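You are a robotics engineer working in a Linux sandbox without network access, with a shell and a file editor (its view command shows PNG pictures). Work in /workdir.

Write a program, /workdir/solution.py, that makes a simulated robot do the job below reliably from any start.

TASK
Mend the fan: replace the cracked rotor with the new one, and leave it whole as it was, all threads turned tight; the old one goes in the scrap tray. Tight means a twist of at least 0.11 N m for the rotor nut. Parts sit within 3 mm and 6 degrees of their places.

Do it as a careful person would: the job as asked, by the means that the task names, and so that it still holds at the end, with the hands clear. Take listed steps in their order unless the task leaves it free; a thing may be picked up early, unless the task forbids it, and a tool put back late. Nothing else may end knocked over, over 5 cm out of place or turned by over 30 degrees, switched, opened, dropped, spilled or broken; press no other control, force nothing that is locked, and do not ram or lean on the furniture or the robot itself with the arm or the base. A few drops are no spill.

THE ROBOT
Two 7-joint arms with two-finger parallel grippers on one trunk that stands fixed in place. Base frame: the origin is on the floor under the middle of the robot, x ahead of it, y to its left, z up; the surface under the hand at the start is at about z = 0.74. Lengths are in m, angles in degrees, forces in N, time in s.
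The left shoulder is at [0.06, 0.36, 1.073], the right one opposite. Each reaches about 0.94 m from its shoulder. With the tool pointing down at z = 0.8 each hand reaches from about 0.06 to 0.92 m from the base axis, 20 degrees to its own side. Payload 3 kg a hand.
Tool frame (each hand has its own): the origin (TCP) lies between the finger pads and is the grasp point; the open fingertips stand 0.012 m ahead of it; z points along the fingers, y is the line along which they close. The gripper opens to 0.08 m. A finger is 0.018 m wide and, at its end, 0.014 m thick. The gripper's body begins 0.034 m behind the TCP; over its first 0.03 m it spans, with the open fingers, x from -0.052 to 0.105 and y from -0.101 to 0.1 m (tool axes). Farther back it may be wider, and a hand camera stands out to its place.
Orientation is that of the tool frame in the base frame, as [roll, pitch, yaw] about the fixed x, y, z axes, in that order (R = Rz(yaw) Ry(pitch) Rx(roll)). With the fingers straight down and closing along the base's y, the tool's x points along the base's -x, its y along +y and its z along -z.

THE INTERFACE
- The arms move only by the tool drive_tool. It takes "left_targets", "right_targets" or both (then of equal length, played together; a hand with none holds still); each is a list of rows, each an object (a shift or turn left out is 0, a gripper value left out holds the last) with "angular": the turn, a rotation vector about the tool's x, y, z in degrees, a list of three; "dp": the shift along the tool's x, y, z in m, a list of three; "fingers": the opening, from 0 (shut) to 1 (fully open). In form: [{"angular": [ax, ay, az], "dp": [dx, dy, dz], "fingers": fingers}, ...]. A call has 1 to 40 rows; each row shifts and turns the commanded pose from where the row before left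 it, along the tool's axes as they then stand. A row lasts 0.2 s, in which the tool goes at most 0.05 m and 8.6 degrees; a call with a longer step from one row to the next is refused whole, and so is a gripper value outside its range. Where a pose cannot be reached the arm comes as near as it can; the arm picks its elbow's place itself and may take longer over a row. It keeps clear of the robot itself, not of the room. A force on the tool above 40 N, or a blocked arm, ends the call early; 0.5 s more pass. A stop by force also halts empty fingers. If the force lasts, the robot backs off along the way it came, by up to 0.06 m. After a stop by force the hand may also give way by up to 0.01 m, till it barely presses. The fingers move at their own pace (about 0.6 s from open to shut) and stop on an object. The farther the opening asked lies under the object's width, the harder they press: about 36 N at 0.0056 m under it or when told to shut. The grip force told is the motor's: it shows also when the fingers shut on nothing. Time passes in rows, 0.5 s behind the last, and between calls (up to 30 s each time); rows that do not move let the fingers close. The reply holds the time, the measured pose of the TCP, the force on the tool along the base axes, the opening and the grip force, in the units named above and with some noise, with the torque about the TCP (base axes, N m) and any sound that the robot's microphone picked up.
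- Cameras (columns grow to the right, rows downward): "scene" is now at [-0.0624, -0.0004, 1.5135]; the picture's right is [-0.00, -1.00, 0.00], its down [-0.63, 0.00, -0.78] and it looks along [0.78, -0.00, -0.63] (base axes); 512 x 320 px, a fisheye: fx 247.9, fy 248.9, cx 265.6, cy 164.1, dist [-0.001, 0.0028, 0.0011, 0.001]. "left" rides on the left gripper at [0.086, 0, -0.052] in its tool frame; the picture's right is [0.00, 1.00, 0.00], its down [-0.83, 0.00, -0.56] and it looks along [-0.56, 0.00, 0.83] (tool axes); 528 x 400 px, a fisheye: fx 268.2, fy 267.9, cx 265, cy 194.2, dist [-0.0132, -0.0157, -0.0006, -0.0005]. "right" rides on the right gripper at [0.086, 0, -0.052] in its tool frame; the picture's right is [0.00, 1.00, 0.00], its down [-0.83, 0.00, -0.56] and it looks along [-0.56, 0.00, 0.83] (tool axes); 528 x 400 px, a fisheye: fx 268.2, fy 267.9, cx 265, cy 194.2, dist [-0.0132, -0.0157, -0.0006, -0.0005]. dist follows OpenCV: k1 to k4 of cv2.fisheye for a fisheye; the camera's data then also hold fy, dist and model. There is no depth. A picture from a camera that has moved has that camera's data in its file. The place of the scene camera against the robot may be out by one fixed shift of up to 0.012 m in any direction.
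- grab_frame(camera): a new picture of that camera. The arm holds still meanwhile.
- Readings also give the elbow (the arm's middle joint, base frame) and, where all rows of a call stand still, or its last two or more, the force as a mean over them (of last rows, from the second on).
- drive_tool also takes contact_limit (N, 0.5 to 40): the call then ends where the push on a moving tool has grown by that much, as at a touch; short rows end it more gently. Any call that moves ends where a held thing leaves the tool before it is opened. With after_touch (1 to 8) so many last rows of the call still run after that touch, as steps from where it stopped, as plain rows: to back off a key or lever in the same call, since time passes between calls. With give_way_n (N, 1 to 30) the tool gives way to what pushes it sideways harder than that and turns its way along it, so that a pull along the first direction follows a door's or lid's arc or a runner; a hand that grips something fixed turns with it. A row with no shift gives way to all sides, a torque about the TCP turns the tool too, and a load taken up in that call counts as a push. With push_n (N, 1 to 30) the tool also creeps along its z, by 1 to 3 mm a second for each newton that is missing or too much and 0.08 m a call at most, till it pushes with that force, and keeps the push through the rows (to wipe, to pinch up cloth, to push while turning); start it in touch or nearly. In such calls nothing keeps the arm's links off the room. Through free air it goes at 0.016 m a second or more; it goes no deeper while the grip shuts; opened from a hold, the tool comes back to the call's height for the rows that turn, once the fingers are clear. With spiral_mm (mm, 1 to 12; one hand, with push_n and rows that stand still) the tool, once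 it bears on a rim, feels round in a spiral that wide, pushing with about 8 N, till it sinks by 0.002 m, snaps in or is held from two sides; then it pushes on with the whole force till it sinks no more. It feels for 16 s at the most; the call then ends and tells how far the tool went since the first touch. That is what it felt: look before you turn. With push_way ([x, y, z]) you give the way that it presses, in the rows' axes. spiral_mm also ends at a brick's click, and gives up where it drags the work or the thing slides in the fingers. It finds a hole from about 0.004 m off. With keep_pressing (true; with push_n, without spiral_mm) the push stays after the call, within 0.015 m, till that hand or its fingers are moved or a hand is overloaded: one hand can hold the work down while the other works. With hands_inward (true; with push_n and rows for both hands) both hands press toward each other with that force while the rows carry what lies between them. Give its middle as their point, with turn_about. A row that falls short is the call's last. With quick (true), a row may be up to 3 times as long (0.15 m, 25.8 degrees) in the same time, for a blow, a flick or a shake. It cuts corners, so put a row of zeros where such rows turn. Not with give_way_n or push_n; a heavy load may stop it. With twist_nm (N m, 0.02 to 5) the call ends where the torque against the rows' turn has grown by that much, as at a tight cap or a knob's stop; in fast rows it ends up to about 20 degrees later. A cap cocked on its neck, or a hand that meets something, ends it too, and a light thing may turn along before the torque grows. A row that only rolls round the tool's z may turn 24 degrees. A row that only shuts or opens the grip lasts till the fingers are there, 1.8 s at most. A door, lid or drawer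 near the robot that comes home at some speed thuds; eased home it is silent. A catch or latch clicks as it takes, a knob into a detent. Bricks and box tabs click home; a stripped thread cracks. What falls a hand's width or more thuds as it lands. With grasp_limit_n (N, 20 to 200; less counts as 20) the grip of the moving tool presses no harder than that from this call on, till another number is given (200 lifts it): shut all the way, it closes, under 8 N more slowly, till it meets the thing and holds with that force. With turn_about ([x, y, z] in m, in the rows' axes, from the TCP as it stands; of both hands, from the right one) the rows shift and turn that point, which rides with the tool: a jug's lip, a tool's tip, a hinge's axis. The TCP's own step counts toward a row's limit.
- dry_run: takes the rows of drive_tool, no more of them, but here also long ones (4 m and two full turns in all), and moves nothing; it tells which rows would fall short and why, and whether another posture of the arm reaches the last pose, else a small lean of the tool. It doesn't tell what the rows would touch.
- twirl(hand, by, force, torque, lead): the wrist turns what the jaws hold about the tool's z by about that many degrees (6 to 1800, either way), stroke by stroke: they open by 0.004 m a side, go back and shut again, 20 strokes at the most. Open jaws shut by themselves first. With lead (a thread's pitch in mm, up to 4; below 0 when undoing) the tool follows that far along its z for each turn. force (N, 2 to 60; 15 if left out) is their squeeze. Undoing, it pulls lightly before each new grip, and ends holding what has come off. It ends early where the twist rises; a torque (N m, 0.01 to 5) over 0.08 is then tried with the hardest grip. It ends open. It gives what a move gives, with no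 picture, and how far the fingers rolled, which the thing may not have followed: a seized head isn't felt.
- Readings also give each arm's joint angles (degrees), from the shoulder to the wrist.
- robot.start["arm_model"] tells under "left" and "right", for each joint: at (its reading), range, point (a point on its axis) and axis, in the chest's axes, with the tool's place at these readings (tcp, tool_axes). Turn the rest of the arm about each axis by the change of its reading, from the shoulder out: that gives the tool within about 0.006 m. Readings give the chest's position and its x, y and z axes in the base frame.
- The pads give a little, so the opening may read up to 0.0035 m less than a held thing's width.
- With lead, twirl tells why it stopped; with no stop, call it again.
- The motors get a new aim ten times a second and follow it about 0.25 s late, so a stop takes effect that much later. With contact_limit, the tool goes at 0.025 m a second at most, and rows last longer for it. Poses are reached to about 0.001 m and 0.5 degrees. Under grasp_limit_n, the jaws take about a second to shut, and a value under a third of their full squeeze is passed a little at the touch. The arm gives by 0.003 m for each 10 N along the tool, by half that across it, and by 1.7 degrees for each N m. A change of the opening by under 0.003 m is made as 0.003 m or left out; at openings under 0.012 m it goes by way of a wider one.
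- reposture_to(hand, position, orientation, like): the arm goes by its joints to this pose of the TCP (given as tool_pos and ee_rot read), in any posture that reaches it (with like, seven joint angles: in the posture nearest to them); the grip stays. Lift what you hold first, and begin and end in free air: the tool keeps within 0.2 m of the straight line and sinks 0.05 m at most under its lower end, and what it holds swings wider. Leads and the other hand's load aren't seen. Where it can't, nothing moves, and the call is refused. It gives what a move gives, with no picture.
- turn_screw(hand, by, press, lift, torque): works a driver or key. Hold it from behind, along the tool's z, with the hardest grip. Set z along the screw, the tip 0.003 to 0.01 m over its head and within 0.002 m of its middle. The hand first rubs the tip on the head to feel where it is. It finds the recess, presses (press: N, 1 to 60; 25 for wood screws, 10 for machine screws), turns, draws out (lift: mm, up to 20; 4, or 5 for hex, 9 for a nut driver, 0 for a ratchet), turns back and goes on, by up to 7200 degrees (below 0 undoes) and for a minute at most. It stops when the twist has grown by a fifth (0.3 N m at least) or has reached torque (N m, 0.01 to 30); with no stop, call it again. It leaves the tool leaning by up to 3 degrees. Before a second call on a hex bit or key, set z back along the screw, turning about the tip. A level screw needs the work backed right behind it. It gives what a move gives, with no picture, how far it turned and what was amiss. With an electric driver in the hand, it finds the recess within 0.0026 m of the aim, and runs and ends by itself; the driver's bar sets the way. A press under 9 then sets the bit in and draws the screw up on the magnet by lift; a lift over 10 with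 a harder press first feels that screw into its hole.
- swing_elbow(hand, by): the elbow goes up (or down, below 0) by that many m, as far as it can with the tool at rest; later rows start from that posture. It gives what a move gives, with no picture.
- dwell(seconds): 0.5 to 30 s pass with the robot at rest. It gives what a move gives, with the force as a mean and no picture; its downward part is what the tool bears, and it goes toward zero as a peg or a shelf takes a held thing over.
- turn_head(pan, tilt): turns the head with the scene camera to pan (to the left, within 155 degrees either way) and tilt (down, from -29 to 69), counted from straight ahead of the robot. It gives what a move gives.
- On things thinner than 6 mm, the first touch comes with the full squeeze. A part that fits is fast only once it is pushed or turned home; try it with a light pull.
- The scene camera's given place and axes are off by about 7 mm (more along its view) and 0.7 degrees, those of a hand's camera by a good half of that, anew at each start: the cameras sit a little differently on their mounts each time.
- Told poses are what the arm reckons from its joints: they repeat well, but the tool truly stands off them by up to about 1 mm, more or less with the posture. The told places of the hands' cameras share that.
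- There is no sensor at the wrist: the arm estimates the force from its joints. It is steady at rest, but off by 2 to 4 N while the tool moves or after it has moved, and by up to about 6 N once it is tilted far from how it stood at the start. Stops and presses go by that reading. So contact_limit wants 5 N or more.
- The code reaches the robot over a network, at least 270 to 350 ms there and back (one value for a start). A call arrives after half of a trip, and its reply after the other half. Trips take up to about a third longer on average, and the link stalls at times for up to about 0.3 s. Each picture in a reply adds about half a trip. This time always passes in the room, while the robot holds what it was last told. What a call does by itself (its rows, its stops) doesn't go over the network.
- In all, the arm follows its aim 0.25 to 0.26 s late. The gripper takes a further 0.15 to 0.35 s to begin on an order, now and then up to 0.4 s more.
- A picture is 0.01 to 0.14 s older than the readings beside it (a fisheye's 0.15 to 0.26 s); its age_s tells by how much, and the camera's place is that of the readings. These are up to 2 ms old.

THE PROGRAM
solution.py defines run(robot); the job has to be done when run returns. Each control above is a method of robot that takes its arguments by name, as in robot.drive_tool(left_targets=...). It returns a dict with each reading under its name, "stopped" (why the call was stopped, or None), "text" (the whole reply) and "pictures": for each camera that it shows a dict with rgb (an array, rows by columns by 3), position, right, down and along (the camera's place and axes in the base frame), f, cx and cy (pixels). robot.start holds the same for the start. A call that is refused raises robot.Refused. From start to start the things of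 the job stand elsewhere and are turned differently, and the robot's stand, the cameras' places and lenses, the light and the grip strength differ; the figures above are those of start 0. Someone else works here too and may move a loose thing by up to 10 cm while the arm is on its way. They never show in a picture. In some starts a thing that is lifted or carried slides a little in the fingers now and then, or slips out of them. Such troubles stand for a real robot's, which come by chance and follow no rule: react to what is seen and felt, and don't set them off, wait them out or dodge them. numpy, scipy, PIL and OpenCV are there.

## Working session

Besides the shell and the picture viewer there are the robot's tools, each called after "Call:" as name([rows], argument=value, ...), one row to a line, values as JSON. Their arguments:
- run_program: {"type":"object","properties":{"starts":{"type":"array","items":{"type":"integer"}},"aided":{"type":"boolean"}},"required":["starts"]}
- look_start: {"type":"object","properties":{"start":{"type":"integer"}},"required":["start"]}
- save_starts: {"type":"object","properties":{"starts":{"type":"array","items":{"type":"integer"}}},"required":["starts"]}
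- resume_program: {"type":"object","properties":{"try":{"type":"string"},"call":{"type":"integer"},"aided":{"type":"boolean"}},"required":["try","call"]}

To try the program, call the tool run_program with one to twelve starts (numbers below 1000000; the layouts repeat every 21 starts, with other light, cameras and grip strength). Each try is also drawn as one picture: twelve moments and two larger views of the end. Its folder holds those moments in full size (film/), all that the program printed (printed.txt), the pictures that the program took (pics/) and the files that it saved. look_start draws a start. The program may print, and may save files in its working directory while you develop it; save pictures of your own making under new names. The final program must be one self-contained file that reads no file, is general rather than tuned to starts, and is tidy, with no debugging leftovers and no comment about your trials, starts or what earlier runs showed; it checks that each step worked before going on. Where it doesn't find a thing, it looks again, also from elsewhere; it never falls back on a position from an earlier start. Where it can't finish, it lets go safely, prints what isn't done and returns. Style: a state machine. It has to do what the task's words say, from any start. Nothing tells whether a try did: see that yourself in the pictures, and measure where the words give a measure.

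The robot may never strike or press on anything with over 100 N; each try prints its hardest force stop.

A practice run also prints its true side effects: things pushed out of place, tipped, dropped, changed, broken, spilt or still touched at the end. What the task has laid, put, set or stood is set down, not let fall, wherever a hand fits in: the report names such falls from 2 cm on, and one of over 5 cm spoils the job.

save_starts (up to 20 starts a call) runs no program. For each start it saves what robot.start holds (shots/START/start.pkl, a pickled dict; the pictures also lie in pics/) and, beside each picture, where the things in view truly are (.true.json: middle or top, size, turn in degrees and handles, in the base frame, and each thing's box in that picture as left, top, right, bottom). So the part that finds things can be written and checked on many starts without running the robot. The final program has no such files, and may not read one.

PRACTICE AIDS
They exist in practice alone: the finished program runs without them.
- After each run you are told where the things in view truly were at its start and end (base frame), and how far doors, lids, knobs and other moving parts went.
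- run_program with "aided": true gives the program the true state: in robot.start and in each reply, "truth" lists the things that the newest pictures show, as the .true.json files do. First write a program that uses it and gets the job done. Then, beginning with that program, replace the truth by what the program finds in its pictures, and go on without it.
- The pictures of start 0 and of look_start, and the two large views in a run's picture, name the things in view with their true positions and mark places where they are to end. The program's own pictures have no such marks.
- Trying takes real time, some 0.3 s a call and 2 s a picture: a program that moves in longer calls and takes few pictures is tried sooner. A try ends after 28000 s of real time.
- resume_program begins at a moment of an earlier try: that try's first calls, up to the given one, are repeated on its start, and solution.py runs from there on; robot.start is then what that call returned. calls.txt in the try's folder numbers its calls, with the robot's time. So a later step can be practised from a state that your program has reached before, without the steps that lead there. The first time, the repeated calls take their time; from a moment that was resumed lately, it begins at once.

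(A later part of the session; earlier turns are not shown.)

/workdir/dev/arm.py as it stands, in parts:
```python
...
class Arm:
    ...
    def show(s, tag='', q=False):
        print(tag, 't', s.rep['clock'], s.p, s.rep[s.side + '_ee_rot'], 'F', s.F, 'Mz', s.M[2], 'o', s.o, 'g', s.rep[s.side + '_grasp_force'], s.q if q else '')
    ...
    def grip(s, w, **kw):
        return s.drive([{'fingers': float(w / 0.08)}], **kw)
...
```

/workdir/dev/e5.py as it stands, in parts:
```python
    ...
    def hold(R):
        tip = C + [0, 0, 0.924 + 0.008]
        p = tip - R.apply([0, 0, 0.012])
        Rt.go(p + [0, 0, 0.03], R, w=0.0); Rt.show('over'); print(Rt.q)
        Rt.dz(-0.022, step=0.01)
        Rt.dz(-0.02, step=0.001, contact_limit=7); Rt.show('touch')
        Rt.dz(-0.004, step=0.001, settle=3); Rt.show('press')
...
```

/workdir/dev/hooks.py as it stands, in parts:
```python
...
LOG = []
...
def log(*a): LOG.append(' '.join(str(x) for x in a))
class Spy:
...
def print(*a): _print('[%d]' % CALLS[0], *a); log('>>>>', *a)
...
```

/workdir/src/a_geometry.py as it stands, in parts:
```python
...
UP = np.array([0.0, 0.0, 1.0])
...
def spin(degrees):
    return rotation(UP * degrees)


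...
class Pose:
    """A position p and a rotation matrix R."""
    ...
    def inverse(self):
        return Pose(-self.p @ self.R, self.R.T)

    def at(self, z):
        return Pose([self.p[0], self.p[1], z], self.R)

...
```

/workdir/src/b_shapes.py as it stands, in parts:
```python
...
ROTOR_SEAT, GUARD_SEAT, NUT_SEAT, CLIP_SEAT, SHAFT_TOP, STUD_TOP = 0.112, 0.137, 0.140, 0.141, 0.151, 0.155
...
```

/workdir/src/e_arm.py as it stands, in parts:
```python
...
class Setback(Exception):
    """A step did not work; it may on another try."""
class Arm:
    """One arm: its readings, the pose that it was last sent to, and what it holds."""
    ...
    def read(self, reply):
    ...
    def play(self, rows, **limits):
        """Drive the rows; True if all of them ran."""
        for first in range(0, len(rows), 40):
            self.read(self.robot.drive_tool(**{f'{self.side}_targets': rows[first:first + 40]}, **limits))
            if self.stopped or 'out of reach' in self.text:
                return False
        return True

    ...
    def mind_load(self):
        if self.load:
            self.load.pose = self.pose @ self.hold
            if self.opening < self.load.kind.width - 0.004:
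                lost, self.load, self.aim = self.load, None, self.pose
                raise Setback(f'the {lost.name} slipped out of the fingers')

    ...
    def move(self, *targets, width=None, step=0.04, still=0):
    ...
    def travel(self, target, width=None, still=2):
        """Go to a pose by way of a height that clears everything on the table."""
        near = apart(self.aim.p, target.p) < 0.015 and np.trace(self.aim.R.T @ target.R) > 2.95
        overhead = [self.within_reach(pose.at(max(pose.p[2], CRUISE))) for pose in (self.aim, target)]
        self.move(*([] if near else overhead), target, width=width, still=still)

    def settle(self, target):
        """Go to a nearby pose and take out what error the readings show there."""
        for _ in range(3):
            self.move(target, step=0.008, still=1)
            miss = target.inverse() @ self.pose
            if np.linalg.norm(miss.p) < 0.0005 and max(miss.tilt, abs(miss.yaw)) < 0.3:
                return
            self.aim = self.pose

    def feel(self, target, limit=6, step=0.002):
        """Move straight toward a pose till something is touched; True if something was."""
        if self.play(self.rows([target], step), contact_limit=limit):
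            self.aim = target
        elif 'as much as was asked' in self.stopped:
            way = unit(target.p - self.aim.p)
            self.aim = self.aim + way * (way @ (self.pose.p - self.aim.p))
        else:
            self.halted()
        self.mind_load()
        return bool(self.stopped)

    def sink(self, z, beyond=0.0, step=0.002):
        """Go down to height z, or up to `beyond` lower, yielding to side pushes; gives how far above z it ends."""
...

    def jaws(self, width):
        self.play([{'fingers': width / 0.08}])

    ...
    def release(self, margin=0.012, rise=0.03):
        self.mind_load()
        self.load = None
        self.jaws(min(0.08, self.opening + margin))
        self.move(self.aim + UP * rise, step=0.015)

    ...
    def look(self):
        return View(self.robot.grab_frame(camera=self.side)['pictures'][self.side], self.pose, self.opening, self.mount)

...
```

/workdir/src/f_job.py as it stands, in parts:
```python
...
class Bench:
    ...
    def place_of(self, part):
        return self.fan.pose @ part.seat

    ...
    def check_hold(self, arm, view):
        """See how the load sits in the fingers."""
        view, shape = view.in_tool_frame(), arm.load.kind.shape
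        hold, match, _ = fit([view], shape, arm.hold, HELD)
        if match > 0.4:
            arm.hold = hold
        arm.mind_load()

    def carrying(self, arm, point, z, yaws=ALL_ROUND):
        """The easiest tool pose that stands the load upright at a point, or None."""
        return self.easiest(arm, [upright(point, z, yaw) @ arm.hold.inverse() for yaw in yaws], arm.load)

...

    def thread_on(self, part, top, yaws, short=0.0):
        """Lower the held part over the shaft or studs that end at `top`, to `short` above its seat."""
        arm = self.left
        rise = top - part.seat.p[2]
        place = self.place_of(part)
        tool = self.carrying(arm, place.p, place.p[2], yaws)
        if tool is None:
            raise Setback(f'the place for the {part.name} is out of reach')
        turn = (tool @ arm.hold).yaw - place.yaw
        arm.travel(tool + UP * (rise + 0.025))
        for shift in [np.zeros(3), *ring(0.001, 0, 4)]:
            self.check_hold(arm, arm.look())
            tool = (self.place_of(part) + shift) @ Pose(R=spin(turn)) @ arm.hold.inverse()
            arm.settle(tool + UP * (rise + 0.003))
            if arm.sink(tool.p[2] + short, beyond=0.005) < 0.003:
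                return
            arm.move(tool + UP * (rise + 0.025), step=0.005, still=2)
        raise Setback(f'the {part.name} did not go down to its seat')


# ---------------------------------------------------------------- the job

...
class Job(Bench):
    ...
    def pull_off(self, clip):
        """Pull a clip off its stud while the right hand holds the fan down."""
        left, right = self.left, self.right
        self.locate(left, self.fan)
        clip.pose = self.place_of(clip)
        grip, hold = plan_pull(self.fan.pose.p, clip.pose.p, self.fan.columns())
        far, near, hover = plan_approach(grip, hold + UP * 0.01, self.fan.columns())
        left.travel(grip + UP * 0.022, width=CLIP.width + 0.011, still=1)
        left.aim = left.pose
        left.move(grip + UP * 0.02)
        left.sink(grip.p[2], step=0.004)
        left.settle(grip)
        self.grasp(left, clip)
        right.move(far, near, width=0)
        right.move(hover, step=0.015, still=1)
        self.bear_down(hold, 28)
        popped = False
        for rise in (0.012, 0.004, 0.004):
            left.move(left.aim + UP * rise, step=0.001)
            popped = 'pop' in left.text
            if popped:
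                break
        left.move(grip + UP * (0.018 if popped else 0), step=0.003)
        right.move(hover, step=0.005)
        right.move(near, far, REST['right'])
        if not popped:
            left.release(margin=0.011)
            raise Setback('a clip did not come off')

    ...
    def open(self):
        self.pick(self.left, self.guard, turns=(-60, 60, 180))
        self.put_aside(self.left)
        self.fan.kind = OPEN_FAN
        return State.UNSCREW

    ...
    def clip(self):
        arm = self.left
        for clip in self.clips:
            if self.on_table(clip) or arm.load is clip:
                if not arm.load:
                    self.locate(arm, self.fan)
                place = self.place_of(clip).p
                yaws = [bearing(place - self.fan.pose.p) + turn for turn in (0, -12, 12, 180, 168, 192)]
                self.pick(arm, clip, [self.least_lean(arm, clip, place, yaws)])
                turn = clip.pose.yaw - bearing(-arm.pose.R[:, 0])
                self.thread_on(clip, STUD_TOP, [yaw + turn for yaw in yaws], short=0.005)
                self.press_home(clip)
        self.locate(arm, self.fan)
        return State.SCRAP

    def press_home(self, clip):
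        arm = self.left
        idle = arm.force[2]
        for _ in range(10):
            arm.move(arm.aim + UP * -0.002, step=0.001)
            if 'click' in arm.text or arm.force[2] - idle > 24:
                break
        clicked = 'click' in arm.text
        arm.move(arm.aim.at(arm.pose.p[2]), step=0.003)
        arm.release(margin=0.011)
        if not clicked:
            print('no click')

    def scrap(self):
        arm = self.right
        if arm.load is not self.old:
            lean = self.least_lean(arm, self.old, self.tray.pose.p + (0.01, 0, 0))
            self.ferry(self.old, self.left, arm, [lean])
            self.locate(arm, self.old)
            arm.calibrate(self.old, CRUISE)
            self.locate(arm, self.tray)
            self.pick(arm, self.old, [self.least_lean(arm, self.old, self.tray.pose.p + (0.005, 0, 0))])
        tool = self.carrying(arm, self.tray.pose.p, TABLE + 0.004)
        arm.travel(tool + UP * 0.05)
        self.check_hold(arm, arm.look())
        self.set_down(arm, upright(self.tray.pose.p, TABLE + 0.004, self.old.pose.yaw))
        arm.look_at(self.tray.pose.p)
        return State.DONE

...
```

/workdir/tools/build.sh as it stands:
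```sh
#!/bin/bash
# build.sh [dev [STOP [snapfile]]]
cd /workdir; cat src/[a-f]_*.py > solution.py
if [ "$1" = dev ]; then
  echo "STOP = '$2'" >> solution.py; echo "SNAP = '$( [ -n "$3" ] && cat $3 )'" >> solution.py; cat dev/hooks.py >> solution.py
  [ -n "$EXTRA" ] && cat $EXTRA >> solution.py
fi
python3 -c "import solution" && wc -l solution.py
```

```bash
cd /workdir; cut -c1-260 runs/016_start0/log.txt | grep -v -E '^(left_|right_|chest|head|clock)'
```

```text
--- plain 0.0012 0
1 887.2 L _run_code.back.move [0.6128,0.1518,0.912] [179.8,0.0,167.3] [-0.8,-1.0,-1.7] Mz 0.02 o 0.0151 g 36.0 
2 888.3 L _run_code.back.move [0.6139,0.1516,0.9119] [179.8,0.0,167.3] [-1.0,-2.3,-2.4] Mz -0.02 o 0.0151 g 35.5 
3 889.8 L _run_module_as_main._run_code.move [0.6136,0.1516,0.9051] [179.8,0.0,167.3] [-0.8,-1.3,0.5] Mz 0.01 o 0.0151 g 35.9 
4 891.0 L _run_module_as_main._run_code.move [0.6135,0.1516,0.9051] [179.8,0.0,167.3] [-1.5,-0.9,3.1] Mz 0.01 o 0.0151 g 36.4 
5 892.4 L _run_module_as_main._run_code.move [0.6135,0.1516,0.9051] [179.8,0.0,167.3] [-3.2,-0.2,7.2] Mz 0.0 o 0.0151 g 35.9 
6 893.7 L _run_module_as_main._run_code.move [0.614,0.1514,0.9048] [179.8,0.0,167.3] [-4.0,0.7,7.6] Mz 0.01 o 0.0151 g 36.2 
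7 895.0 L _run_module_as_main._run_code.move [0.6141,0.1514,0.9047] [179.8,0.1,167.3] [-4.2,0.9,9.3] Mz 0.0 o 0.0151 g 35.6 
8 896.3 L _run_module_as_main._run_code.move [0.6148,0.1512,0.9042] [179.8,0.2,167.4] [-3.5,1.1,10.7] Mz -0.03 o 0.0151 g 35.7 
--- plain 0 -0.0012
9 897.8 L _run_code.back.move [0.6136,0.1513,0.9039] [179.8,0.0,167.3] [0.6,-1.3,-1.9] Mz -0.11 o 0.0148 g 35.8 
10 899.1 L _run_code.back.move [0.6123,0.1507,0.9049] [179.6,-0.4,167.4] [-0.5,-0.3,-2.3] Mz 0.0 o 0.0148 g 36.6 
11 900.6 L _run_module_as_main._run_code.move [0.6131,0.1513,0.8972] [179.6,-0.2,167.4] [2.6,0.2,0.3] Mz -0.15 o 0.0148 g 36.0 
12 901.9 L _run_module_as_main._run_code.move [0.6131,0.1512,0.8964] [179.6,-0.1,167.4] [2.0,0.9,1.5] Mz -0.1 o 0.0148 g 36.0 
13 903.3 L _run_module_as_main._run_code.move [0.6131,0.1512,0.8964] [179.5,-0.1,167.4] [0.9,3.1,3.3] Mz -0.1 o 0.0148 g 36.5 
14 904.6 L _run_module_as_main._run_code.move [0.6131,0.1512,0.8961] [179.5,-0.1,167.4] [-0.9,3.9,7.2] Mz -0.11 o 0.0148 g 35.6 
15 906.0 L _run_module_as_main._run_code.move [0.6131,0.1512,0.896] [179.6,0.0,167.4] [-1.4,2.2,8.9] Mz -0.11 o 0.0148 g 36.0 
16 907.4 L _run_module_as_main._run_code.move [0.613,0.1512,0.8959] [179.6,0.1,167.4] [-2.2,2.6,11.2] Mz -0.11 o 0.0148 g 35.5 
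--- give way 0.0012 0
17 909.4 L _run_code.back.move [0.6114,0.1513,0.9057] [179.6,-0.4,167.4] [-0.8,-1.2,-2.1] Mz -0.04 o 0.0148 g 36.0 
18 910.6 L _run_code.back.move [0.6127,0.1512,0.9059] [179.6,-0.4,167.4] [-0.8,-1.6,-1.3] Mz -0.11 o 0.0148 g 35.9 
19 915.0 L _run_module_as_main._run_code [0.6129,0.1518,0.8953] [-179.4,0.3,167.8] [-2.0,-1.6,7.0] Mz -0.04 o 0.0148 g 36.3 
--- give way 0 -0.0012
20 917.1 L _run_code.back.move [0.6122,0.1525,0.9071] [-178.9,0.0,167.9] [-1.5,-2.0,-1.5] Mz 0.0 o 0.0148 g 35.9 
21 918.2 L _run_code.back.move [0.6124,0.1515,0.9071] [-179.8,-0.2,167.3] [-1.3,-0.6,0.8] Mz -0.06 o 0.0148 g 36.0 
22 922.5 L _run_module_as_main._run_code [0.6125,0.1519,0.8963] [-179.3,-1.6,167.8] [-2.6,0.4,8.0] Mz -0.03 o 0.0148 g 35.9 
--- give way -0.0012 0.0012
23 924.7 L _run_code.back.move [0.6126,0.1531,0.9074] [-179.3,-1.9,167.8] [-1.2,0.9,-1.7] Mz -0.09 o 0.0148 g 35.8 
24 925.8 L _run_code.back.move [0.6114,0.1537,0.9074] [-179.7,-0.1,167.2] [-1.9,-1.3,-2.0] Mz 0.06 o 0.0148 g 35.6 
25 930.1 L _run_module_as_main._run_code [0.6121,0.1529,0.8962] [-179.5,-1.0,166.2] [-2.8,-0.3,5.4] Mz -0.04 o 0.0148 g 36.1 
--- spiral 0.0012 0
26 932.2 L _run_code.back.move [0.6124,0.1532,0.9079] [-179.5,-1.1,166.2] [0.8,-0.7,-1.0] Mz -0.07 o 0.0148 g 35.7 
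27 933.3 L _run_code.back.move [0.6149,0.1519,0.9076] [179.8,-0.2,167.2] [-2.5,-0.8,-1.2] Mz -0.08 o 0.0148 g 36.2 
28 934.6 L _run_module_as_main._run_code.move [0.6147,0.1521,0.9048] [179.8,-0.2,167.2] [-0.7,-1.2,1.8] Mz -0.01 o 0.0148 g 35.7 
29 939.0 L _run_module_as_main._run_code [0.6122,0.1527,0.8969] [179.8,-0.1,167.2] [-1.5,-1.1,0.7] Mz 0.0 o 0.0148 g 35.9 the left tool went since the first touch: [-0.0025, 0.0006, -0.008] | stopped in row 10 (left hand): it sank and bears again, or is held f
left joints allow a turn about the tool's z of: [250.0, -150.0]
the left tool went since the first touch: [-0.0025, 0.0006, -0.008]
stopped in row 10 (left hand): it sank and bears again, or is held from two sides; the commanded pose is now the measured one
--- spiral 0 -0.002
30 941.1 L _run_code.back.move [0.6122,0.1527,0.9122] [179.8,-0.1,167.2] [-0.4,0.5,-2.5] Mz -0.08 o 0.0148 g 35.8 
31 942.4 L _run_code.back.move [0.6131,0.1494,0.9119] [179.8,-0.1,167.2] [-0.4,0.1,-2.2] Mz -0.1 o 0.0148 g 35.8 
32 943.7 L _run_module_as_main._run_code.move [0.6132,0.1498,0.9079] [179.8,-0.1,167.2] [-0.5,-1.6,-1.1] Mz -0.17 o 0.0148 g 36.1 
33 949.6 L _run_module_as_main._run_code [0.6127,0.1523,0.8977] [179.8,0.2,167.2] [-0.4,-0.8,-0.9] Mz 0.02 o 0.0148 g 35.7 the left tool went since the first touch: [-0.0008, 0.0026, -0.0073] | stopped in row 10 (left hand): it sank and bears again, or is held
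left joints allow a turn about the tool's z of: [250.0, -150.0]
the left tool went since the first touch: [-0.0008, 0.0026, -0.0073]
stopped in row 10 (left hand): it sank and bears again, or is held from two sides; the commanded pose is now the measured one
--- spiral -0.002 0.002
34 951.4 L _run_code.back.move [0.6125,0.1522,0.9124] [179.8,0.2,167.2] [0.4,-1.3,-2.4] Mz 0.05 o 0.0148 g 35.7 
35 952.5 L _run_code.back.move [0.6105,0.1538,0.9118] [179.8,0.2,167.2] [0.7,-2.1,-0.9] Mz 0.14 o 0.0148 g 36.1 
36 953.8 L _run_module_as_main._run_code.move [0.6105,0.1537,0.9085] [179.8,0.2,167.2] [-1.1,-0.4,-1.2] Mz 0.08 o 0.0148 g 36.2 
37 957.6 L _run_module_as_main._run_code [0.6122,0.1529,0.8971] [179.7,0.5,167.2] [-0.6,-0.5,0.1] Mz 0.1 o 0.0148 g 35.7 the left tool went since the first touch: [0.0014, -0.0008, -0.0087] | stopped in row 10 (left hand): it sank and bears again, or is held f
left joints allow a turn about the tool's z of: [250.0, -150.0]
the left tool went since the first touch: [0.0014, -0.0008, -0.0087]
stopped in row 10 (left hand): it sank and bears again, or is held from two sides; the commanded pose is now the measured one
```

```bash
cd /workdir && cat > dev/x1.py <<'EOF'

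def run(robot):
    spy = Spy(robot)
    arm = Arm(spy, 'left')
    try:
        top = arm.pose
        arm.move((top + [0.001, 0.0005, 0]).at(0.907), step=0.003)
        arm.play([{}] * 10, push_n=24, spiral_mm=3)
        log(arm.text[-400:])
        arm.aim = arm.pose
        arm.look()
        arm.play([{}] * 10, push_n=24)
        log(arm.text[-400:])
        arm.play([{}] * 2)
        arm.aim = arm.pose
        arm.look()
        for _ in range(2):
            arm.move(arm.aim + UP * 0.0015, step=0.001)
        arm.move(arm.aim + UP * -0.003, step=0.001)
        arm.jaws(0.026)
        arm.move(arm.aim + UP * 0.03, step=0.01)
        arm.look()
        arm.jaws(0)
        arm.feel(arm.aim + UP * -0.03)
        arm.play([{}] * 10, push_n=24)
        arm.move(arm.aim + UP * 0.03, step=0.01)
        arm.look()
    except Exception: print(traceback.format_exc()[-900:])
    open('log.txt', 'w').write('\n'.join(LOG) + '\n')
EOF
EXTRA=dev/x1.py tools/build.sh dev
```

```text
1297 solution.py
```

Call:
resume_program(try="015_start0", call=268, aided=true)

```text
start 0: the program ran to its end; ended at 914 s after 17 calls; force stops 0; side effects: none; picture: runs/017_start0/film.png
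truly, at the start (base frame, m): new rotor middle [0.751, -0.03, 0.754], turned 89.0 degrees; front fan guard middle [0.699, 0.15, 0.901], turned -90.0 degrees; rotor nut middle [0.71, 0.15, 0.891], turned -90.0 degrees; guard clip middle [0.611, 0.15, 0.89], turned -90.0 degrees; guard clip middle [0.76, 0.064, 0.89], turned -90.0 degrees; guard clip middle [0.76, 0.236, 0.89], turned -90.0 degrees; cracked rotor middle [0.71, 0.143, 0.866], turned -90.0 degrees; scrap tray top [0.805, -0.25, 0.744], turned -90.0 degrees; scrap tray middle [0.805, -0.25, 0.752], turned -90.0 degrees; little desk fan middle [0.699, 0.15, 0.816], turned -90.0 degrees
truly, at the end (base frame, m): new rotor middle [0.704, 0.155, 0.866], turned 150.0 degrees; front fan guard middle [0.701, 0.152, 0.901], turned -91.0 degrees; rotor nut middle [0.711, 0.151, 0.891], turned -76.0 degrees; guard clip middle [0.612, 0.153, 0.89], turned -118.0 degrees; guard clip middle [0.735, 0.51, 0.749], turned -15.0 degrees; guard clip middle [0.651, 0.43, 0.749], turned -30.0 degrees; cracked rotor middle [0.592, 0.342, 0.754], turned -76.0 degrees; scrap tray top [0.805, -0.25, 0.744], turned -90.0 degrees; little desk fan middle [0.701, 0.151, 0.816], turned -91.0 degrees
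```

```bash
cd /workdir; cut -c1-330 runs/017_start0/log.txt | grep -v -E '^(left_|right_|chest|head|clock)'
```

```text
1 887.4 L _run_module_as_main._run_code.move [0.6139,0.1516,0.9063] [179.8,0.0,167.3] [-0.3,0.5,-2.1] Mz 0.05 o 0.0151 g 36.0 
2 891.2 L _run_module_as_main._run_code [0.6122,0.1517,0.8945] [179.7,0.7,167.4] [-1.0,-1.1,-0.7] Mz 0.05 o 0.0151 g 36.4 the left tool went since the first touch: [-0.0017, 0.0002, -0.0108] | heard: snap | stopped in row 10 (left hand): it sank and bears again, or is held from two sides; the commanded pose is now the measured o
joints allow a turn about the tool's z of: [250.0, -150.0]
the left tool went since the first touch: [-0.0017, 0.0002, -0.0108]
heard: snap
stopped in row 10 (left hand): it sank and bears again, or is held from two sides; the commanded pose is now the measured one
3 grab_frame left 
      T new rotor [0.704,0.154,0.866] 150.0 0; fan guard [0.7,0.15,0.901] -91.0 0; rotor nut [0.711,0.151,0.891] -76.0 0; uard clip [0.612,0.152,0.89] -118.0 0; uard clip [0.735,0.51,0.749] -15.0 0; uard clip [0.651,0.43,0.749] -30.0 0; ked rotor [0.592,0.342,0.754] -76.0 0;  desk fan [0.701,0.151,0.816] -90.0 0
4 894.7 L _run_module_as_main._run_code [0.6127,0.1517,0.8932] [179.7,1.1,167.4] [-10.3,5.3,23.1] Mz 0.04 o 0.0151 g 36.6 
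.72, -0.78, -1.67]
left joints allow a turn about the tool's z of: [250.0, -150.0]
5 896.1 L _run_module_as_main._run_code [0.6128,0.1516,0.8931] [179.7,1.1,167.4] [-10.1,5.4,22.9] Mz 0.05 o 0.0151 g 35.2 
6 grab_frame left 
      T new rotor [0.704,0.154,0.866] 150.0 0; fan guard [0.7,0.15,0.901] -91.0 0; rotor nut [0.711,0.151,0.891] -76.0 0; uard clip [0.612,0.151,0.89] -119.0 1; uard clip [0.735,0.51,0.749] -15.0 0; uard clip [0.651,0.43,0.749] -30.0 0; ked rotor [0.592,0.342,0.754] -76.0 0;  desk fan [0.701,0.151,0.816] -90.0 0
7 898.1 L _run_module_as_main._run_code.move [0.6128,0.1516,0.8931] [179.7,1.0,167.4] [-8.6,4.8,20.9] Mz 0.05 o 0.0148 g 35.8 
8 899.3 L _run_module_as_main._run_code.move [0.6128,0.1516,0.8931] [179.7,1.0,167.4] [-8.5,4.8,19.3] Mz 0.06 o 0.0148 g 36.0 
9 900.9 L _run_module_as_main._run_code.move [0.6128,0.1516,0.8931] [179.7,1.0,167.3] [-9.9,5.6,23.6] Mz 0.02 o 0.0148 g 36.2 
10 903.3 L _run_module_as_main._run_code.jaws [0.6128,0.1516,0.893] [179.9,1.0,167.3] [0.3,0.6,-2.5] Mz -0.01 o 0.0259 g 0.1 
11 904.8 L _run_module_as_main._run_code.move [0.6125,0.1515,0.9105] [179.5,0.5,167.3] [-0.1,-0.3,-3.2] Mz -0.05 o 0.0259 g 0.1 
12 grab_frame left 
      T new rotor [0.704,0.154,0.866] 150.0 0; fan guard [0.7,0.15,0.901] -90.0 0; rotor nut [0.711,0.151,0.891] -76.0 0; uard clip [0.612,0.152,0.89] -119.0 0; uard clip [0.735,0.51,0.749] -15.0 0; uard clip [0.651,0.43,0.749] -30.0 0; ked rotor [0.592,0.342,0.754] -76.0 0;  desk fan [0.701,0.151,0.816] -90.0 0
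13 906.9 L _run_module_as_main._run_code.jaws [0.6125,0.1514,0.9112] [179.5,0.4,167.3] [-1.8,-1.9,1.2] Mz 0.03 o 0.0 g 27.9 
14 908.3 L _run_module_as_main._run_code.feel [0.6126,0.1516,0.9112] [179.5,0.4,167.3] [-0.6,-0.2,-1.6] Mz 0.03 o 0.0 g 28.4 TOUCH
15 911.2 L _run_module_as_main._run_code [0.6129,0.1512,0.911] [179.5,0.7,167.3] [-10.0,1.5,23.5] Mz -0.03 o 0.0 g 27.9 
16 912.7 L _run_module_as_main._run_code.move [0.613,0.152,0.9278] [179.5,0.5,167.3] [0.7,-0.4,-0.7] Mz -0.05 o 0.0 g 28.1 
17 grab_frame left 
      T new rotor [0.704,0.155,0.866] 150.0 0; fan guard [0.701,0.152,0.901] -91.0 0; rotor nut [0.711,0.151,0.891] -76.0 0; uard clip [0.612,0.153,0.89] -118.0 0; uard clip [0.735,0.51,0.749] -15.0 0; uard clip [0.651,0.43,0.749] -30.0 0; ked rotor [0.592,0.342,0.754] -76.0 0;  desk fan [0.701,0.151,0.816] -91.0 0
```

```bash
cd /workdir && python3 - <<'EOF'
import re
p='src/e_arm.py'; s=open(p).read()
old=s[s.index('    def settle(self, target):'):s.index('    def feel(self')]
new='''    def settle(self, target):
        """Go to a nearby pose, taking out half of the error that the readings show."""
        self.aim = self.aim + (self.pose.p - self.aim.p) / 2
        self.move(target, step=0.01)

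'''
s=s.replace(old,new)
s=s.replace('''    def jaws(self, width):''','''    def seek(self, force):
        """Feel round in a spiral till the load slips on, and push it down with a force."""
        self.play([{}] * 10, push_n=force, spiral_mm=4)
        self.aim = self.pose
        self.mind_load()

    def jaws(self, width):''')
open(p,'w').write(s)
p='src/f_job.py'; s=open(p).read()
s=s.replace('''        arm.aim = arm.pose
        arm.move(grip + UP * 0.02, step=0.01)
        if arm.sink(grip.p[2], step=0.004) > 0.003:
            arm.move(grip + UP * 0.04)
            raise Setback(f'the fingers did not get round the {part.name}')
        arm.settle(grip)
''','''        arm.settle(grip + UP * 0.02)
        if arm.sink(grip.p[2], step=0.004) > 0.003:
            arm.move(grip + UP * 0.04)
            raise Setback(f'the fingers did not get round the {part.name}')
''')
old=s[s.index("    def thread_on(self"):s.index("# ---------------------------------------------------------------- the job")]
new='''    def line_up(self, part, top, yaws):
        """Bring the held part just over the shaft or studs that end at `top`; gives the tool's height at the seat."""
        arm = self.left
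        rise = top - part.seat.p[2]
        place = self.place_of(part)
        tool = self.carrying(arm, place.p, place.p[2], yaws)
        if tool is None:
            raise Setback(f'the place for the {part.name} is out of reach')
        turn = (tool @ arm.hold).yaw - place.yaw
        arm.travel(tool + UP * (rise + 0.025))
        self.check_hold(arm, arm.look())
        tool = place @ Pose(R=spin(turn)) @ arm.hold.inverse()
        arm.settle(tool + UP * (rise + 0.003))
        return tool.p[2]

    def thread_on(self, part, top, yaws, short=0.0):
        """Lower the held part over the shaft or studs, to `short` above its seat."""
        arm = self.left
        home = self.line_up(part, top, yaws) + short
        if arm.sink(home, beyond=0.005) > 0.003:
            arm.seek(8)
        if arm.pose.p[2] > home + 0.003:
            arm.move(arm.aim + UP * 0.04, step=0.005)
            raise Setback(f'the {part.name} did not go down to its seat')


'''
s=s.replace(old,new)
s=s.replace('''        left.aim = left.pose
        left.move(grip + UP * 0.02)
        left.sink(grip.p[2], step=0.004)
        left.settle(grip)
''','''        left.aim = left.pose
        left.feel(grip, step=0.004)
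''')
s=s.replace('''                self.thread_on(clip, STUD_TOP, [yaw + turn for yaw in yaws], short=0.005)
                self.press_home(clip)
''','''                home = self.line_up(clip, STUD_TOP, [yaw + turn for yaw in yaws])
                arm.seek(30)
                if arm.pose.p[2] > home + 0.004:
                    arm.move(arm.aim + UP * 0.03, step=0.005)
                    raise Setback('a clip did not go on its stud')
                if 'snap' not in arm.text:
                    print('no click')
                arm.release(margin=0.011)
''')
old=s[s.index("    def press_home(self"):s.index("    def scrap(self")]
s=s.replace(old,'')
open(p,'w').write(s)
EOF
tools/build.sh dev
```

```text
1265 solution.py
```

Call:
run_program(starts=[1,4,9,13], aided=true)

```text
start 1: the program ran to its end; ended at 530 s after 140 calls; force stops 0; side effects: none; picture: runs/018_start1/film.png
truly, at the start (base frame, m): new rotor middle [0.775, -0.111, 0.754], turned 13.0 degrees; front fan guard middle [0.749, 0.1, 0.901], turned -90.0 degrees; rotor nut middle [0.76, 0.1, 0.891], turned -90.0 degrees; guard clip middle [0.661, 0.1, 0.89], turned -90.0 degrees; guard clip middle [0.81, 0.014, 0.89], turned -90.0 degrees; guard clip middle [0.81, 0.186, 0.89], turned -90.0 degrees; cracked rotor middle [0.76, 0.093, 0.866], turned -90.0 degrees; scrap tray top [0.855, -0.3, 0.744], turned -90.0 degrees; little desk fan middle [0.749, 0.1, 0.816], turned -90.0 degrees
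truly, at the end (base frame, m): new rotor middle [0.66, -0.212, 0.754], turned 0.0 degrees; front fan guard middle [0.708, 0.56, 0.763], turned -15.0 degrees; rotor nut middle [0.691, 0.391, 0.751], turned -38.0 degrees; guard clip middle [0.771, 0.389, 0.749], turned 106.0 degrees; guard clip middle [0.831, 0.45, 0.749], turned 66.0 degrees; guard clip middle [0.771, 0.31, 0.749], turned 13.0 degrees; cracked rotor middle [0.76, 0.094, 0.866], turned -89.0 degrees; scrap tray top [0.855, -0.3, 0.744], turned -90.0 degrees
[133] While trying to bring the new rotor within reach: there is no room to pass the new rotor on.
[133] While trying to bring the new rotor within reach: there is no room to pass the new rotor on.
[133] While trying to bring the new rotor within reach: there is no room to pass the new rotor on.
[133] While trying to bring the new rotor within reach: there is no room to pass the new rotor on.
[133] While trying to bring the new rotor within reach: there is no room to pass the new rotor on.
[133] While trying to bring the new rotor within reach: there is no room to pass the new rotor on.
[140] Not done: bring the new rotor within reach; take the cracked rotor off; put the new rotor on; turn the nut on tight; put the guard back; press the clips home; lay the cracked rotor in the scrap tray.

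start 4: the program ran to its end; ended at 485 s after 131 calls; force stops 0; side effects: none; picture: runs/018_start4/film.png
truly, at the start (base frame, m): new rotor middle [0.896, 0.136, 0.754], turned 177.0 degrees; front fan guard middle [0.699, 0.25, 0.901], turned -90.0 degrees; rotor nut middle [0.71, 0.25, 0.891], turned -90.0 degrees; guard clip middle [0.611, 0.25, 0.89], turned -90.0 degrees; guard clip middle [0.76, 0.164, 0.89], turned -90.0 degrees; guard clip middle [0.76, 0.336, 0.89], turned -90.0 degrees; cracked rotor middle [0.71, 0.243, 0.866], turned -90.0 degrees; scrap tray top [0.805, -0.15, 0.744], turned -90.0 degrees; little desk fan middle [0.699, 0.25, 0.816], turned -90.0 degrees
truly, at the end (base frame, m): new rotor middle [0.896, 0.136, 0.754], turned 177.0 degrees; front fan guard middle [0.649, 0.7, 0.763], turned -15.0 degrees; rotor nut middle [0.812, 0.531, 0.751], turned -63.0 degrees; guard clip middle [0.731, 0.531, 0.749], turned -57.0 degrees; guard clip middle [0.732, 0.451, 0.749], turned 16.0 degrees; guard clip middle [0.65, 0.53, 0.749], turned -15.0 degrees; cracked rotor middle [0.71, 0.244, 0.866], turned -90.0 degrees; scrap tray top [0.805, -0.15, 0.744], turned -90.0 degrees; little desk fan middle [0.699, 0.25, 0.816], turned -90.0 degrees
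[120] While trying to bring the new rotor within reach: the new rotor is out of reach.
[122] While trying to bring the new rotor within reach: the new rotor is out of reach.
[124] While trying to bring the new rotor within reach: the new rotor is out of reach.
[126] While trying to bring the new rotor within reach: the new rotor is out of reach.
[128] While trying to bring the new rotor within reach: the new rotor is out of reach.
[130] While trying to bring the new rotor within reach: the new rotor is out of reach.
[131] Not done: bring the new rotor within reach; take the cracked rotor off; put the new rotor on; turn the nut on tight; put the guard back; press the clips home; lay the cracked rotor in the scrap tray.

start 9: the program ran to its end; ended at 565 s after 180 calls; force stops 0; side effects: none; picture: runs/018_start9/film.png
truly, at the start (base frame, m): new rotor middle [0.811, -0.11, 0.754], turned 77.0 degrees; front fan guard middle [0.699, 0.1, 0.901], turned -90.0 degrees; rotor nut middle [0.71, 0.1, 0.891], turned -90.0 degrees; guard clip middle [0.611, 0.1, 0.89], turned -90.0 degrees; guard clip middle [0.76, 0.014, 0.89], turned -90.0 degrees; guard clip middle [0.76, 0.186, 0.89], turned -90.0 degrees; cracked rotor middle [0.71, 0.093, 0.866], turned -90.0 degrees; scrap tray top [0.805, -0.3, 0.744], turned -90.0 degrees; little desk fan middle [0.699, 0.1, 0.816], turned -90.0 degrees
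truly, at the end (base frame, m): new rotor middle [0.716, 0.104, 0.866], turned 30.0 degrees; front fan guard middle [0.65, 0.557, 0.763], turned -16.0 degrees; rotor nut middle [0.874, 0.454, 0.751], turned -56.0 degrees; guard clip middle [0.731, 0.389, 0.749], turned -105.0 degrees; guard clip middle [0.652, 0.389, 0.749], turned -29.0 degrees; guard clip middle [0.73, 0.311, 0.749], turned -14.0 degrees; cracked rotor middle [0.593, 0.302, 0.754], turned -76.0 degrees; scrap tray top [0.805, -0.3, 0.744], turned -90.0 degrees; scrap tray middle [0.805, -0.3, 0.752], turned -90.0 degrees
[169] While trying to turn the nut on tight: the nut is no longer where it was.
[171] While trying to turn the nut on tight: the nut is out of reach.
[173] While trying to turn the nut on tight: the nut is out of reach.
[175] While trying to turn the nut on tight: the nut is out of reach.
[177] While trying to turn the nut on tight: the nut is out of reach.
[179] While trying to turn the nut on tight: the nut is out of reach.
[180] Not done: turn the nut on tight; put the guard back; press the clips home; lay the cracked rotor in the scrap tray.

start 13: the program ran to its end; ended at 160 s after 69 calls; force stops 5, the hardest at 109 N; side effects: fn body was pushed out of place; fn guard is still touched; fn clip1 is still touched; picture: runs/018_start13/film.png
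truly, at the start (base frame, m): new rotor middle [0.745, 0.056, 0.754], turned -79.0 degrees; front fan guard middle [0.749, 0.25, 0.901], turned -90.0 degrees; rotor nut middle [0.76, 0.25, 0.891], turned -90.0 degrees; guard clip middle [0.661, 0.25, 0.89], turned -90.0 degrees; guard clip middle [0.81, 0.164, 0.89], turned -90.0 degrees; guard clip middle [0.81, 0.336, 0.89], turned -90.0 degrees; cracked rotor middle [0.76, 0.243, 0.866], turned -90.0 degrees; scrap tray top [0.855, -0.15, 0.744], turned -90.0 degrees
truly, at the end (base frame, m): new rotor middle [0.745, 0.056, 0.754], turned -79.0 degrees; front fan guard middle [0.838, 0.549, 0.901], turned -55.0 degrees; rotor nut middle [0.846, 0.555, 0.891], turned -55.0 degrees; guard clip middle [0.748, 0.592, 0.749], turned 10.0 degrees; guard clip middle [0.808, 0.609, 0.921], turned -60.0 degrees; guard clip middle [0.711, 0.532, 0.749], turned -135.0 degrees; cracked rotor middle [0.85, 0.548, 0.866], turned -59.0 degrees; scrap tray top [0.855, -0.15, 0.744], turned -90.0 degrees; little desk fan middle [0.838, 0.549, 0.816], turned -55.0 degrees
[44] While trying to pull the clips off: the right arm stopped: out of reach.
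[58] While trying to pull the clips off: the right arm stopped: out of reach.
[60] While trying to pull the clips off: the left arm stopped: stopped in row 17 (left hand): the force on the tool passed its limit at 109 N (the readings are from after the stop); the commanded pose is now the measured one.
[62] While trying to pull the clips off: the left arm stopped: stopped in row 2 (left hand): the force on the tool passed its limit at 47 N (the readings are from after the stop); the commanded pose is now the measured one.
[64] While trying to pull the clips off: the left arm stopped: stopped in row 4 (left hand): the force on the tool passed its limit at 96 N (the readings are from after the stop); the commanded pose is now the measured one.
[66] While trying to pull the clips off: the left arm stopped: stopped in row 2 (left hand): the force on the tool passed its limit at 48 N (the readings are from after the stop); the commanded pose is now the measured one.
[69] While withdrawing: the left arm stopped: stopped in row 2 (left hand): the force on the tool passed its limit at 67 N (the readings are from after the stop); the commanded pose is now the measured one.
[69] Not done: pull the clips off; lift the guard off; take the nut off; bring the new rotor within reach; take the cracked rotor off; put the new rotor on; turn the nut on tight; put the guard back; press the clips home; lay the cracked rotor in the scrap tray.
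```

```bash
cd /workdir; ls -d runs/* | tail -4
```

```text
runs/018_start1
runs/018_start13
runs/018_start4
runs/018_start9
```

```bash
cd /workdir && grep -v '^      T' runs/018_start13/log.txt | sed -n '19,85p' | cut -c1-330
```

```text
12 23.2 L look_at.travel.move [0.7683,0.2676,0.9789] [179.9,-0.1,75.5] [-0.7,-0.6,3.1] Mz -0.17 o 0.08 g 0.1 
13 grab_frame left 
14 27.5 L look_at.travel.move [0.7865,0.2391,1.0081] [-180.0,0.2,-9.4] [-0.8,1.1,-0.5] Mz -0.06 o 0.08 g 0.1 
15 grab_frame left 
      mount left [2.78, -0.69, 4.56] [0.22, 0.05, -0.03] [0.7606 0.2488 0.74  ] yaw -0.4 tilt 0.0 q 0.82
==== STATE UNCLIP
16 34.4 L look_at.travel.move [0.7356,0.252,0.9994] [-179.9,0.3,170.7] [2.9,0.5,-0.3] Mz -0.11 o 0.08 g 0.1 
17 grab_frame left 
      spot fan True [0.7602 0.2489 0.74  ] yaw -0.4 tilt 0.0 q 0.86
18 38.8 L pull_off.travel.move [0.6611,0.25,0.918] [179.8,12.0,163.1] [-0.2,0.7,1.4] Mz 0.01 o 0.0263 g 0.0 
19 40.8 L unclip.pull_off.feel [0.6612,0.2494,0.8966] [-179.5,12.0,163.8] [1.2,1.3,-0.1] Mz -0.13 o 0.0263 g 0.0 
20 42.2 L pull_off.grasp.jaws [0.6609,0.249,0.8964] [-179.6,12.0,163.7] [1.0,1.3,0.2] Mz -0.11 o 0.0148 g 37.3 
21 47.6 R unclip.pull_off.move [0.7209,0.1464,0.9538] [-119.2,46.1,-11.0] [-0.7,-0.4,0.4] Mz 0.04 o 0.0 g 27.5 
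22 49.5 R unclip.pull_off.move [0.7121,0.1961,0.9378] [-119.4,46.2,-11.2] [-0.2,0.6,1.2] Mz -0.06 o 0.0 g 27.4 
23 52.3 R pull_off.bear_down.feel [0.7124,0.196,0.9269] [-119.3,46.2,-11.1] [0.4,1.0,4.0] Mz 0.18 o 0.0 g 27.1 TOUCH
24 54.3 R pull_off.bear_down.move [0.7123,0.196,0.9252] [-118.9,46.2,-10.7] [-2.9,-1.4,15.0] Mz 0.16 o 0.0 g 26.5 
25 56.1 R pull_off.bear_down.move [0.7124,0.196,0.9248] [-118.4,46.2,-10.3] [-6.0,-3.4,26.3] Mz 0.21 o 0.0 g 26.2 
26 57.3 R pull_off.bear_down.move [0.7123,0.1959,0.9247] [-118.1,46.0,-10.2] [0.8,1.1,26.8] Mz 0.16 o 0.0 g 26.4 
27 58.4 R pull_off.bear_down.move [0.7122,0.1959,0.9246] [-118.1,46.1,-10.2] [-3.5,-1.9,28.7] Mz 0.14 o 0.0 g 27.1 
28 62.3 L unclip.pull_off.move [0.6607,0.2495,0.9087] [-179.5,12.0,163.8] [0.3,0.8,-1.1] Mz -0.08 o 0.0146 g 37.0 heard: pop
29 63.6 L unclip.pull_off.move [0.6605,0.2497,0.9148] [-179.5,12.0,163.8] [0.2,0.0,-1.9] Mz -0.19 o 0.0146 g 36.9 
30 65.6 R unclip.pull_off.move [0.7121,0.196,0.9361] [-119.4,46.2,-11.2] [0.4,1.4,0.0] Mz -0.04 o 0.0 g 26.8 
31 71.4 R unclip.pull_off.move [0.5,-0.4202,1.0383] [179.7,0.1,179.8] [0.3,0.4,-0.4] Mz 0.07 o 0.0 g 26.5 
32 76.4 L park.travel.move [0.788,0.5289,0.7835] [-179.3,11.8,-166.0] [0.2,2.5,1.2] Mz 0.08 o 0.0146 g 37.0 
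33 grab_frame left 
      hold clip [ 3.4 -0.1 15.5] d [ 0.5 -0.1  0.4] [-0.1  0.   0.2] [0.7879 0.5286 0.7677] yaw 29.6 tilt 0.3 q 0.55
34 78.1 L park.set_down.move [0.7889,0.5292,0.7624] [-179.3,11.9,-166.0] [-0.4,0.4,2.7] Mz -0.06 o 0.0146 g 36.9 
35 80.5 L set_down.sink.feel [0.7896,0.5294,0.756] [-179.3,11.8,-166.0] [-0.4,-0.4,2.4] Mz -0.01 o 0.0146 g 37.4 TOUCH
36 81.9 L set_down.release.jaws [0.7885,0.5289,0.756] [-179.3,11.8,-165.9] [0.0,-0.7,2.2] Mz -0.04 o 0.0267 g 0.0 
37 83.2 L set_down.release.move [0.7884,0.5299,0.7852] [-179.3,11.8,-166.0] [0.7,-0.4,0.5] Mz -0.06 o 0.0267 g 0.0 
38 87.2 L look_at.travel.move [0.7349,0.2534,1.0016] [-179.5,0.1,171.3] [0.5,0.3,0.8] Mz 0.01 o 0.0797 g 0.0 
39 grab_frame left 
      spot fan True [0.7601 0.2486 0.74  ] yaw -0.5 tilt 0.0 q 0.90
40 93.1 L pull_off.travel.move [0.8091,0.3334,0.9185] [-179.8,-0.5,-120.5] [1.5,1.4,-0.7] Mz -0.01 o 0.0263 g 0.1 
41 95.1 L unclip.pull_off.feel [0.8104,0.3344,0.8955] [179.8,-0.2,-120.5] [2.7,0.1,2.0] Mz 0.01 o 0.0263 g 0.1 
42 96.5 L pull_off.grasp.jaws [0.8105,0.3349,0.8956] [-179.9,0.2,-120.5] [3.5,1.3,2.0] Mz -0.1 o 0.015 g 37.9 
43 101.5 R unclip.pull_off.move [0.5105,0.2178,0.9753] [178.0,44.3,-177.3] [0.4,-0.4,-1.6] Mz 0.13 o 0.0 g 26.6 right hand out of reach, approached as far as the arm can: row 17 (row 17: the arm would meet the other arm; short by 0.006 m and 0.0 degrees)
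44 103.1 R pull_off.move.halted [0.5104,0.2178,0.9752] [178.1,44.3,-177.2] [0.3,-0.4,-1.6] Mz 0.11 o 0.0 g 26.1 
>>>> While trying to pull the clips off: the right arm stopped: out of reach.
==== STATE UNCLIP
45 107.1 L park.travel.move [0.7108,0.5308,0.7854] [179.9,0.3,-164.9] [1.2,0.9,0.4] Mz -0.04 o 0.015 g 37.0 heard: pop
46 grab_frame left 
      hold clip [ 0.2 -0.1 15. ] d [-1.  -0.1  0.4] [-0.   0.1  0. ] [0.7107 0.5307 0.7704] yaw -44.9 tilt 0.2 q 0.95
47 109.0 L park.set_down.move [0.7094,0.5304,0.7628] [179.9,0.2,-164.9] [-0.6,0.0,0.0] Mz -0.02 o 0.015 g 36.7 
48 111.6 L set_down.sink.feel [0.7107,0.5308,0.7554] [179.9,0.3,-164.9] [1.0,0.7,0.8] Mz 0.04 o 0.015 g 36.4 TOUCH
49 113.0 L set_down.release.jaws [0.7107,0.5308,0.7554] [179.9,0.3,-164.9] [1.1,0.8,0.7] Mz 0.06 o 0.027 g 0.1 
50 114.2 L set_down.release.move [0.7099,0.5306,0.7855] [179.9,0.3,-164.9] [2.1,-1.2,0.6] Mz -0.16 o 0.027 g 0.0 
51 119.6 R use.travel.move [0.4995,-0.4188,1.0389] [179.9,0.0,179.9] [0.8,-0.8,0.2] Mz 0.03 o 0.0 g 27.4 
52 123.4 L look_at.travel.move [0.7356,0.253,0.9992] [179.8,0.0,171.2] [0.7,-1.1,-0.9] Mz 0.0 o 0.08 g 0.0 
53 grab_frame left 
      spot fan True [0.7607 0.2517 0.74  ] yaw 0.2 tilt 0.0 q 0.93
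54 128.5 L pull_off.travel.move [0.8112,0.1674,0.917] [179.8,-6.2,120.2] [0.0,-1.1,1.1] Mz -0.06 o 0.0259 g 0.0 
55 130.5 L unclip.pull_off.feel [0.8105,0.1653,0.8955] [179.9,-5.8,120.2] [-0.1,-0.5,3.7] Mz 0.04 o 0.0259 g 0.1 
56 131.9 L pull_off.grasp.jaws [0.8107,0.1652,0.8956] [-179.9,-5.8,120.1] [1.0,-0.6,3.9] Mz 0.0 o 0.015 g 38.0 
57 136.7 R unclip.pull_off.move [0.5161,0.1564,0.9591] [-135.2,0.6,-85.5] [0.7,-0.7,-0.5] Mz 0.14 o 0.0 g 26.7 right hand out of reach, approached as far as the arm can: row 16 (row 16: the arm would meet the other arm; short by 0.039 m and 7.0 degrees)
58 138.3 R pull_off.move.halted [0.5159,0.1565,0.9591] [-135.2,0.6,-85.5] [0.7,-0.7,-0.5] Mz 0.14 o 0.0 g 26.4 
>>>> While trying to pull the clips off: the right arm stopped: out of reach.
==== STATE UNCLIP
59 142.4 L park.travel.move [0.7947,0.6084,0.9735] [178.7,-3.9,150.0] [2.0,0.2,-0.7] Mz -0.18 o 0.0152 g 37.2 heard: pop | stopped in row 17 (left hand): the force on the tool passed its limit at 109 N (the readings are from after the stop); the commanded pose is now the measured one
60 144.0 R travel.move.halted [0.515,0.156,0.9594] [-135.2,0.6,-85.5] [0.6,-0.4,-1.2] Mz 0.15 o 0.0 g 27.3 
>>>> While trying to pull the clips off: the left arm stopped: stopped in row 17 (left hand): the force on the tool passed its limit at 109 N (the readings are from after the stop); the commanded pose is now the measured one.
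==== STATE UNCLIP
61 145.2 L park.travel.move [0.7973,0.6078,0.9826] [177.7,-3.0,150.1] [0.2,-0.6,1.9] Mz -0.1 o 0.0152 g 36.6 stopped in row 2 (left hand): the force on the tool passed its limit at 47 N (the readings are from after the stop); the commanded pose is now the measured one
62 146.9 R travel.move.halted [0.515,0.1563,0.9593] [-135.2,0.6,-85.5] [1.1,-1.0,-0.7] Mz 0.09 o 0.0 g 27.2 
>>>> While trying to pull the clips off: the left arm stopped: stopped in row 2 (left hand): the force on the tool passed its limit at 47 N (the readings are from after the stop); the commanded pose is now the measured one.
==== STATE UNCLIP
63 148.4 L park.travel.move [0.7986,0.6088,0.9212] [178.7,-2.6,149.8] [-0.5,0.1,7.4] Mz -0.08 o 0.0153 g 37.1 stopped in row 4 (left hand): the force on the tool passed its limit at 96 N (the readings are from after the stop); the commanded pose is now the measured one
```

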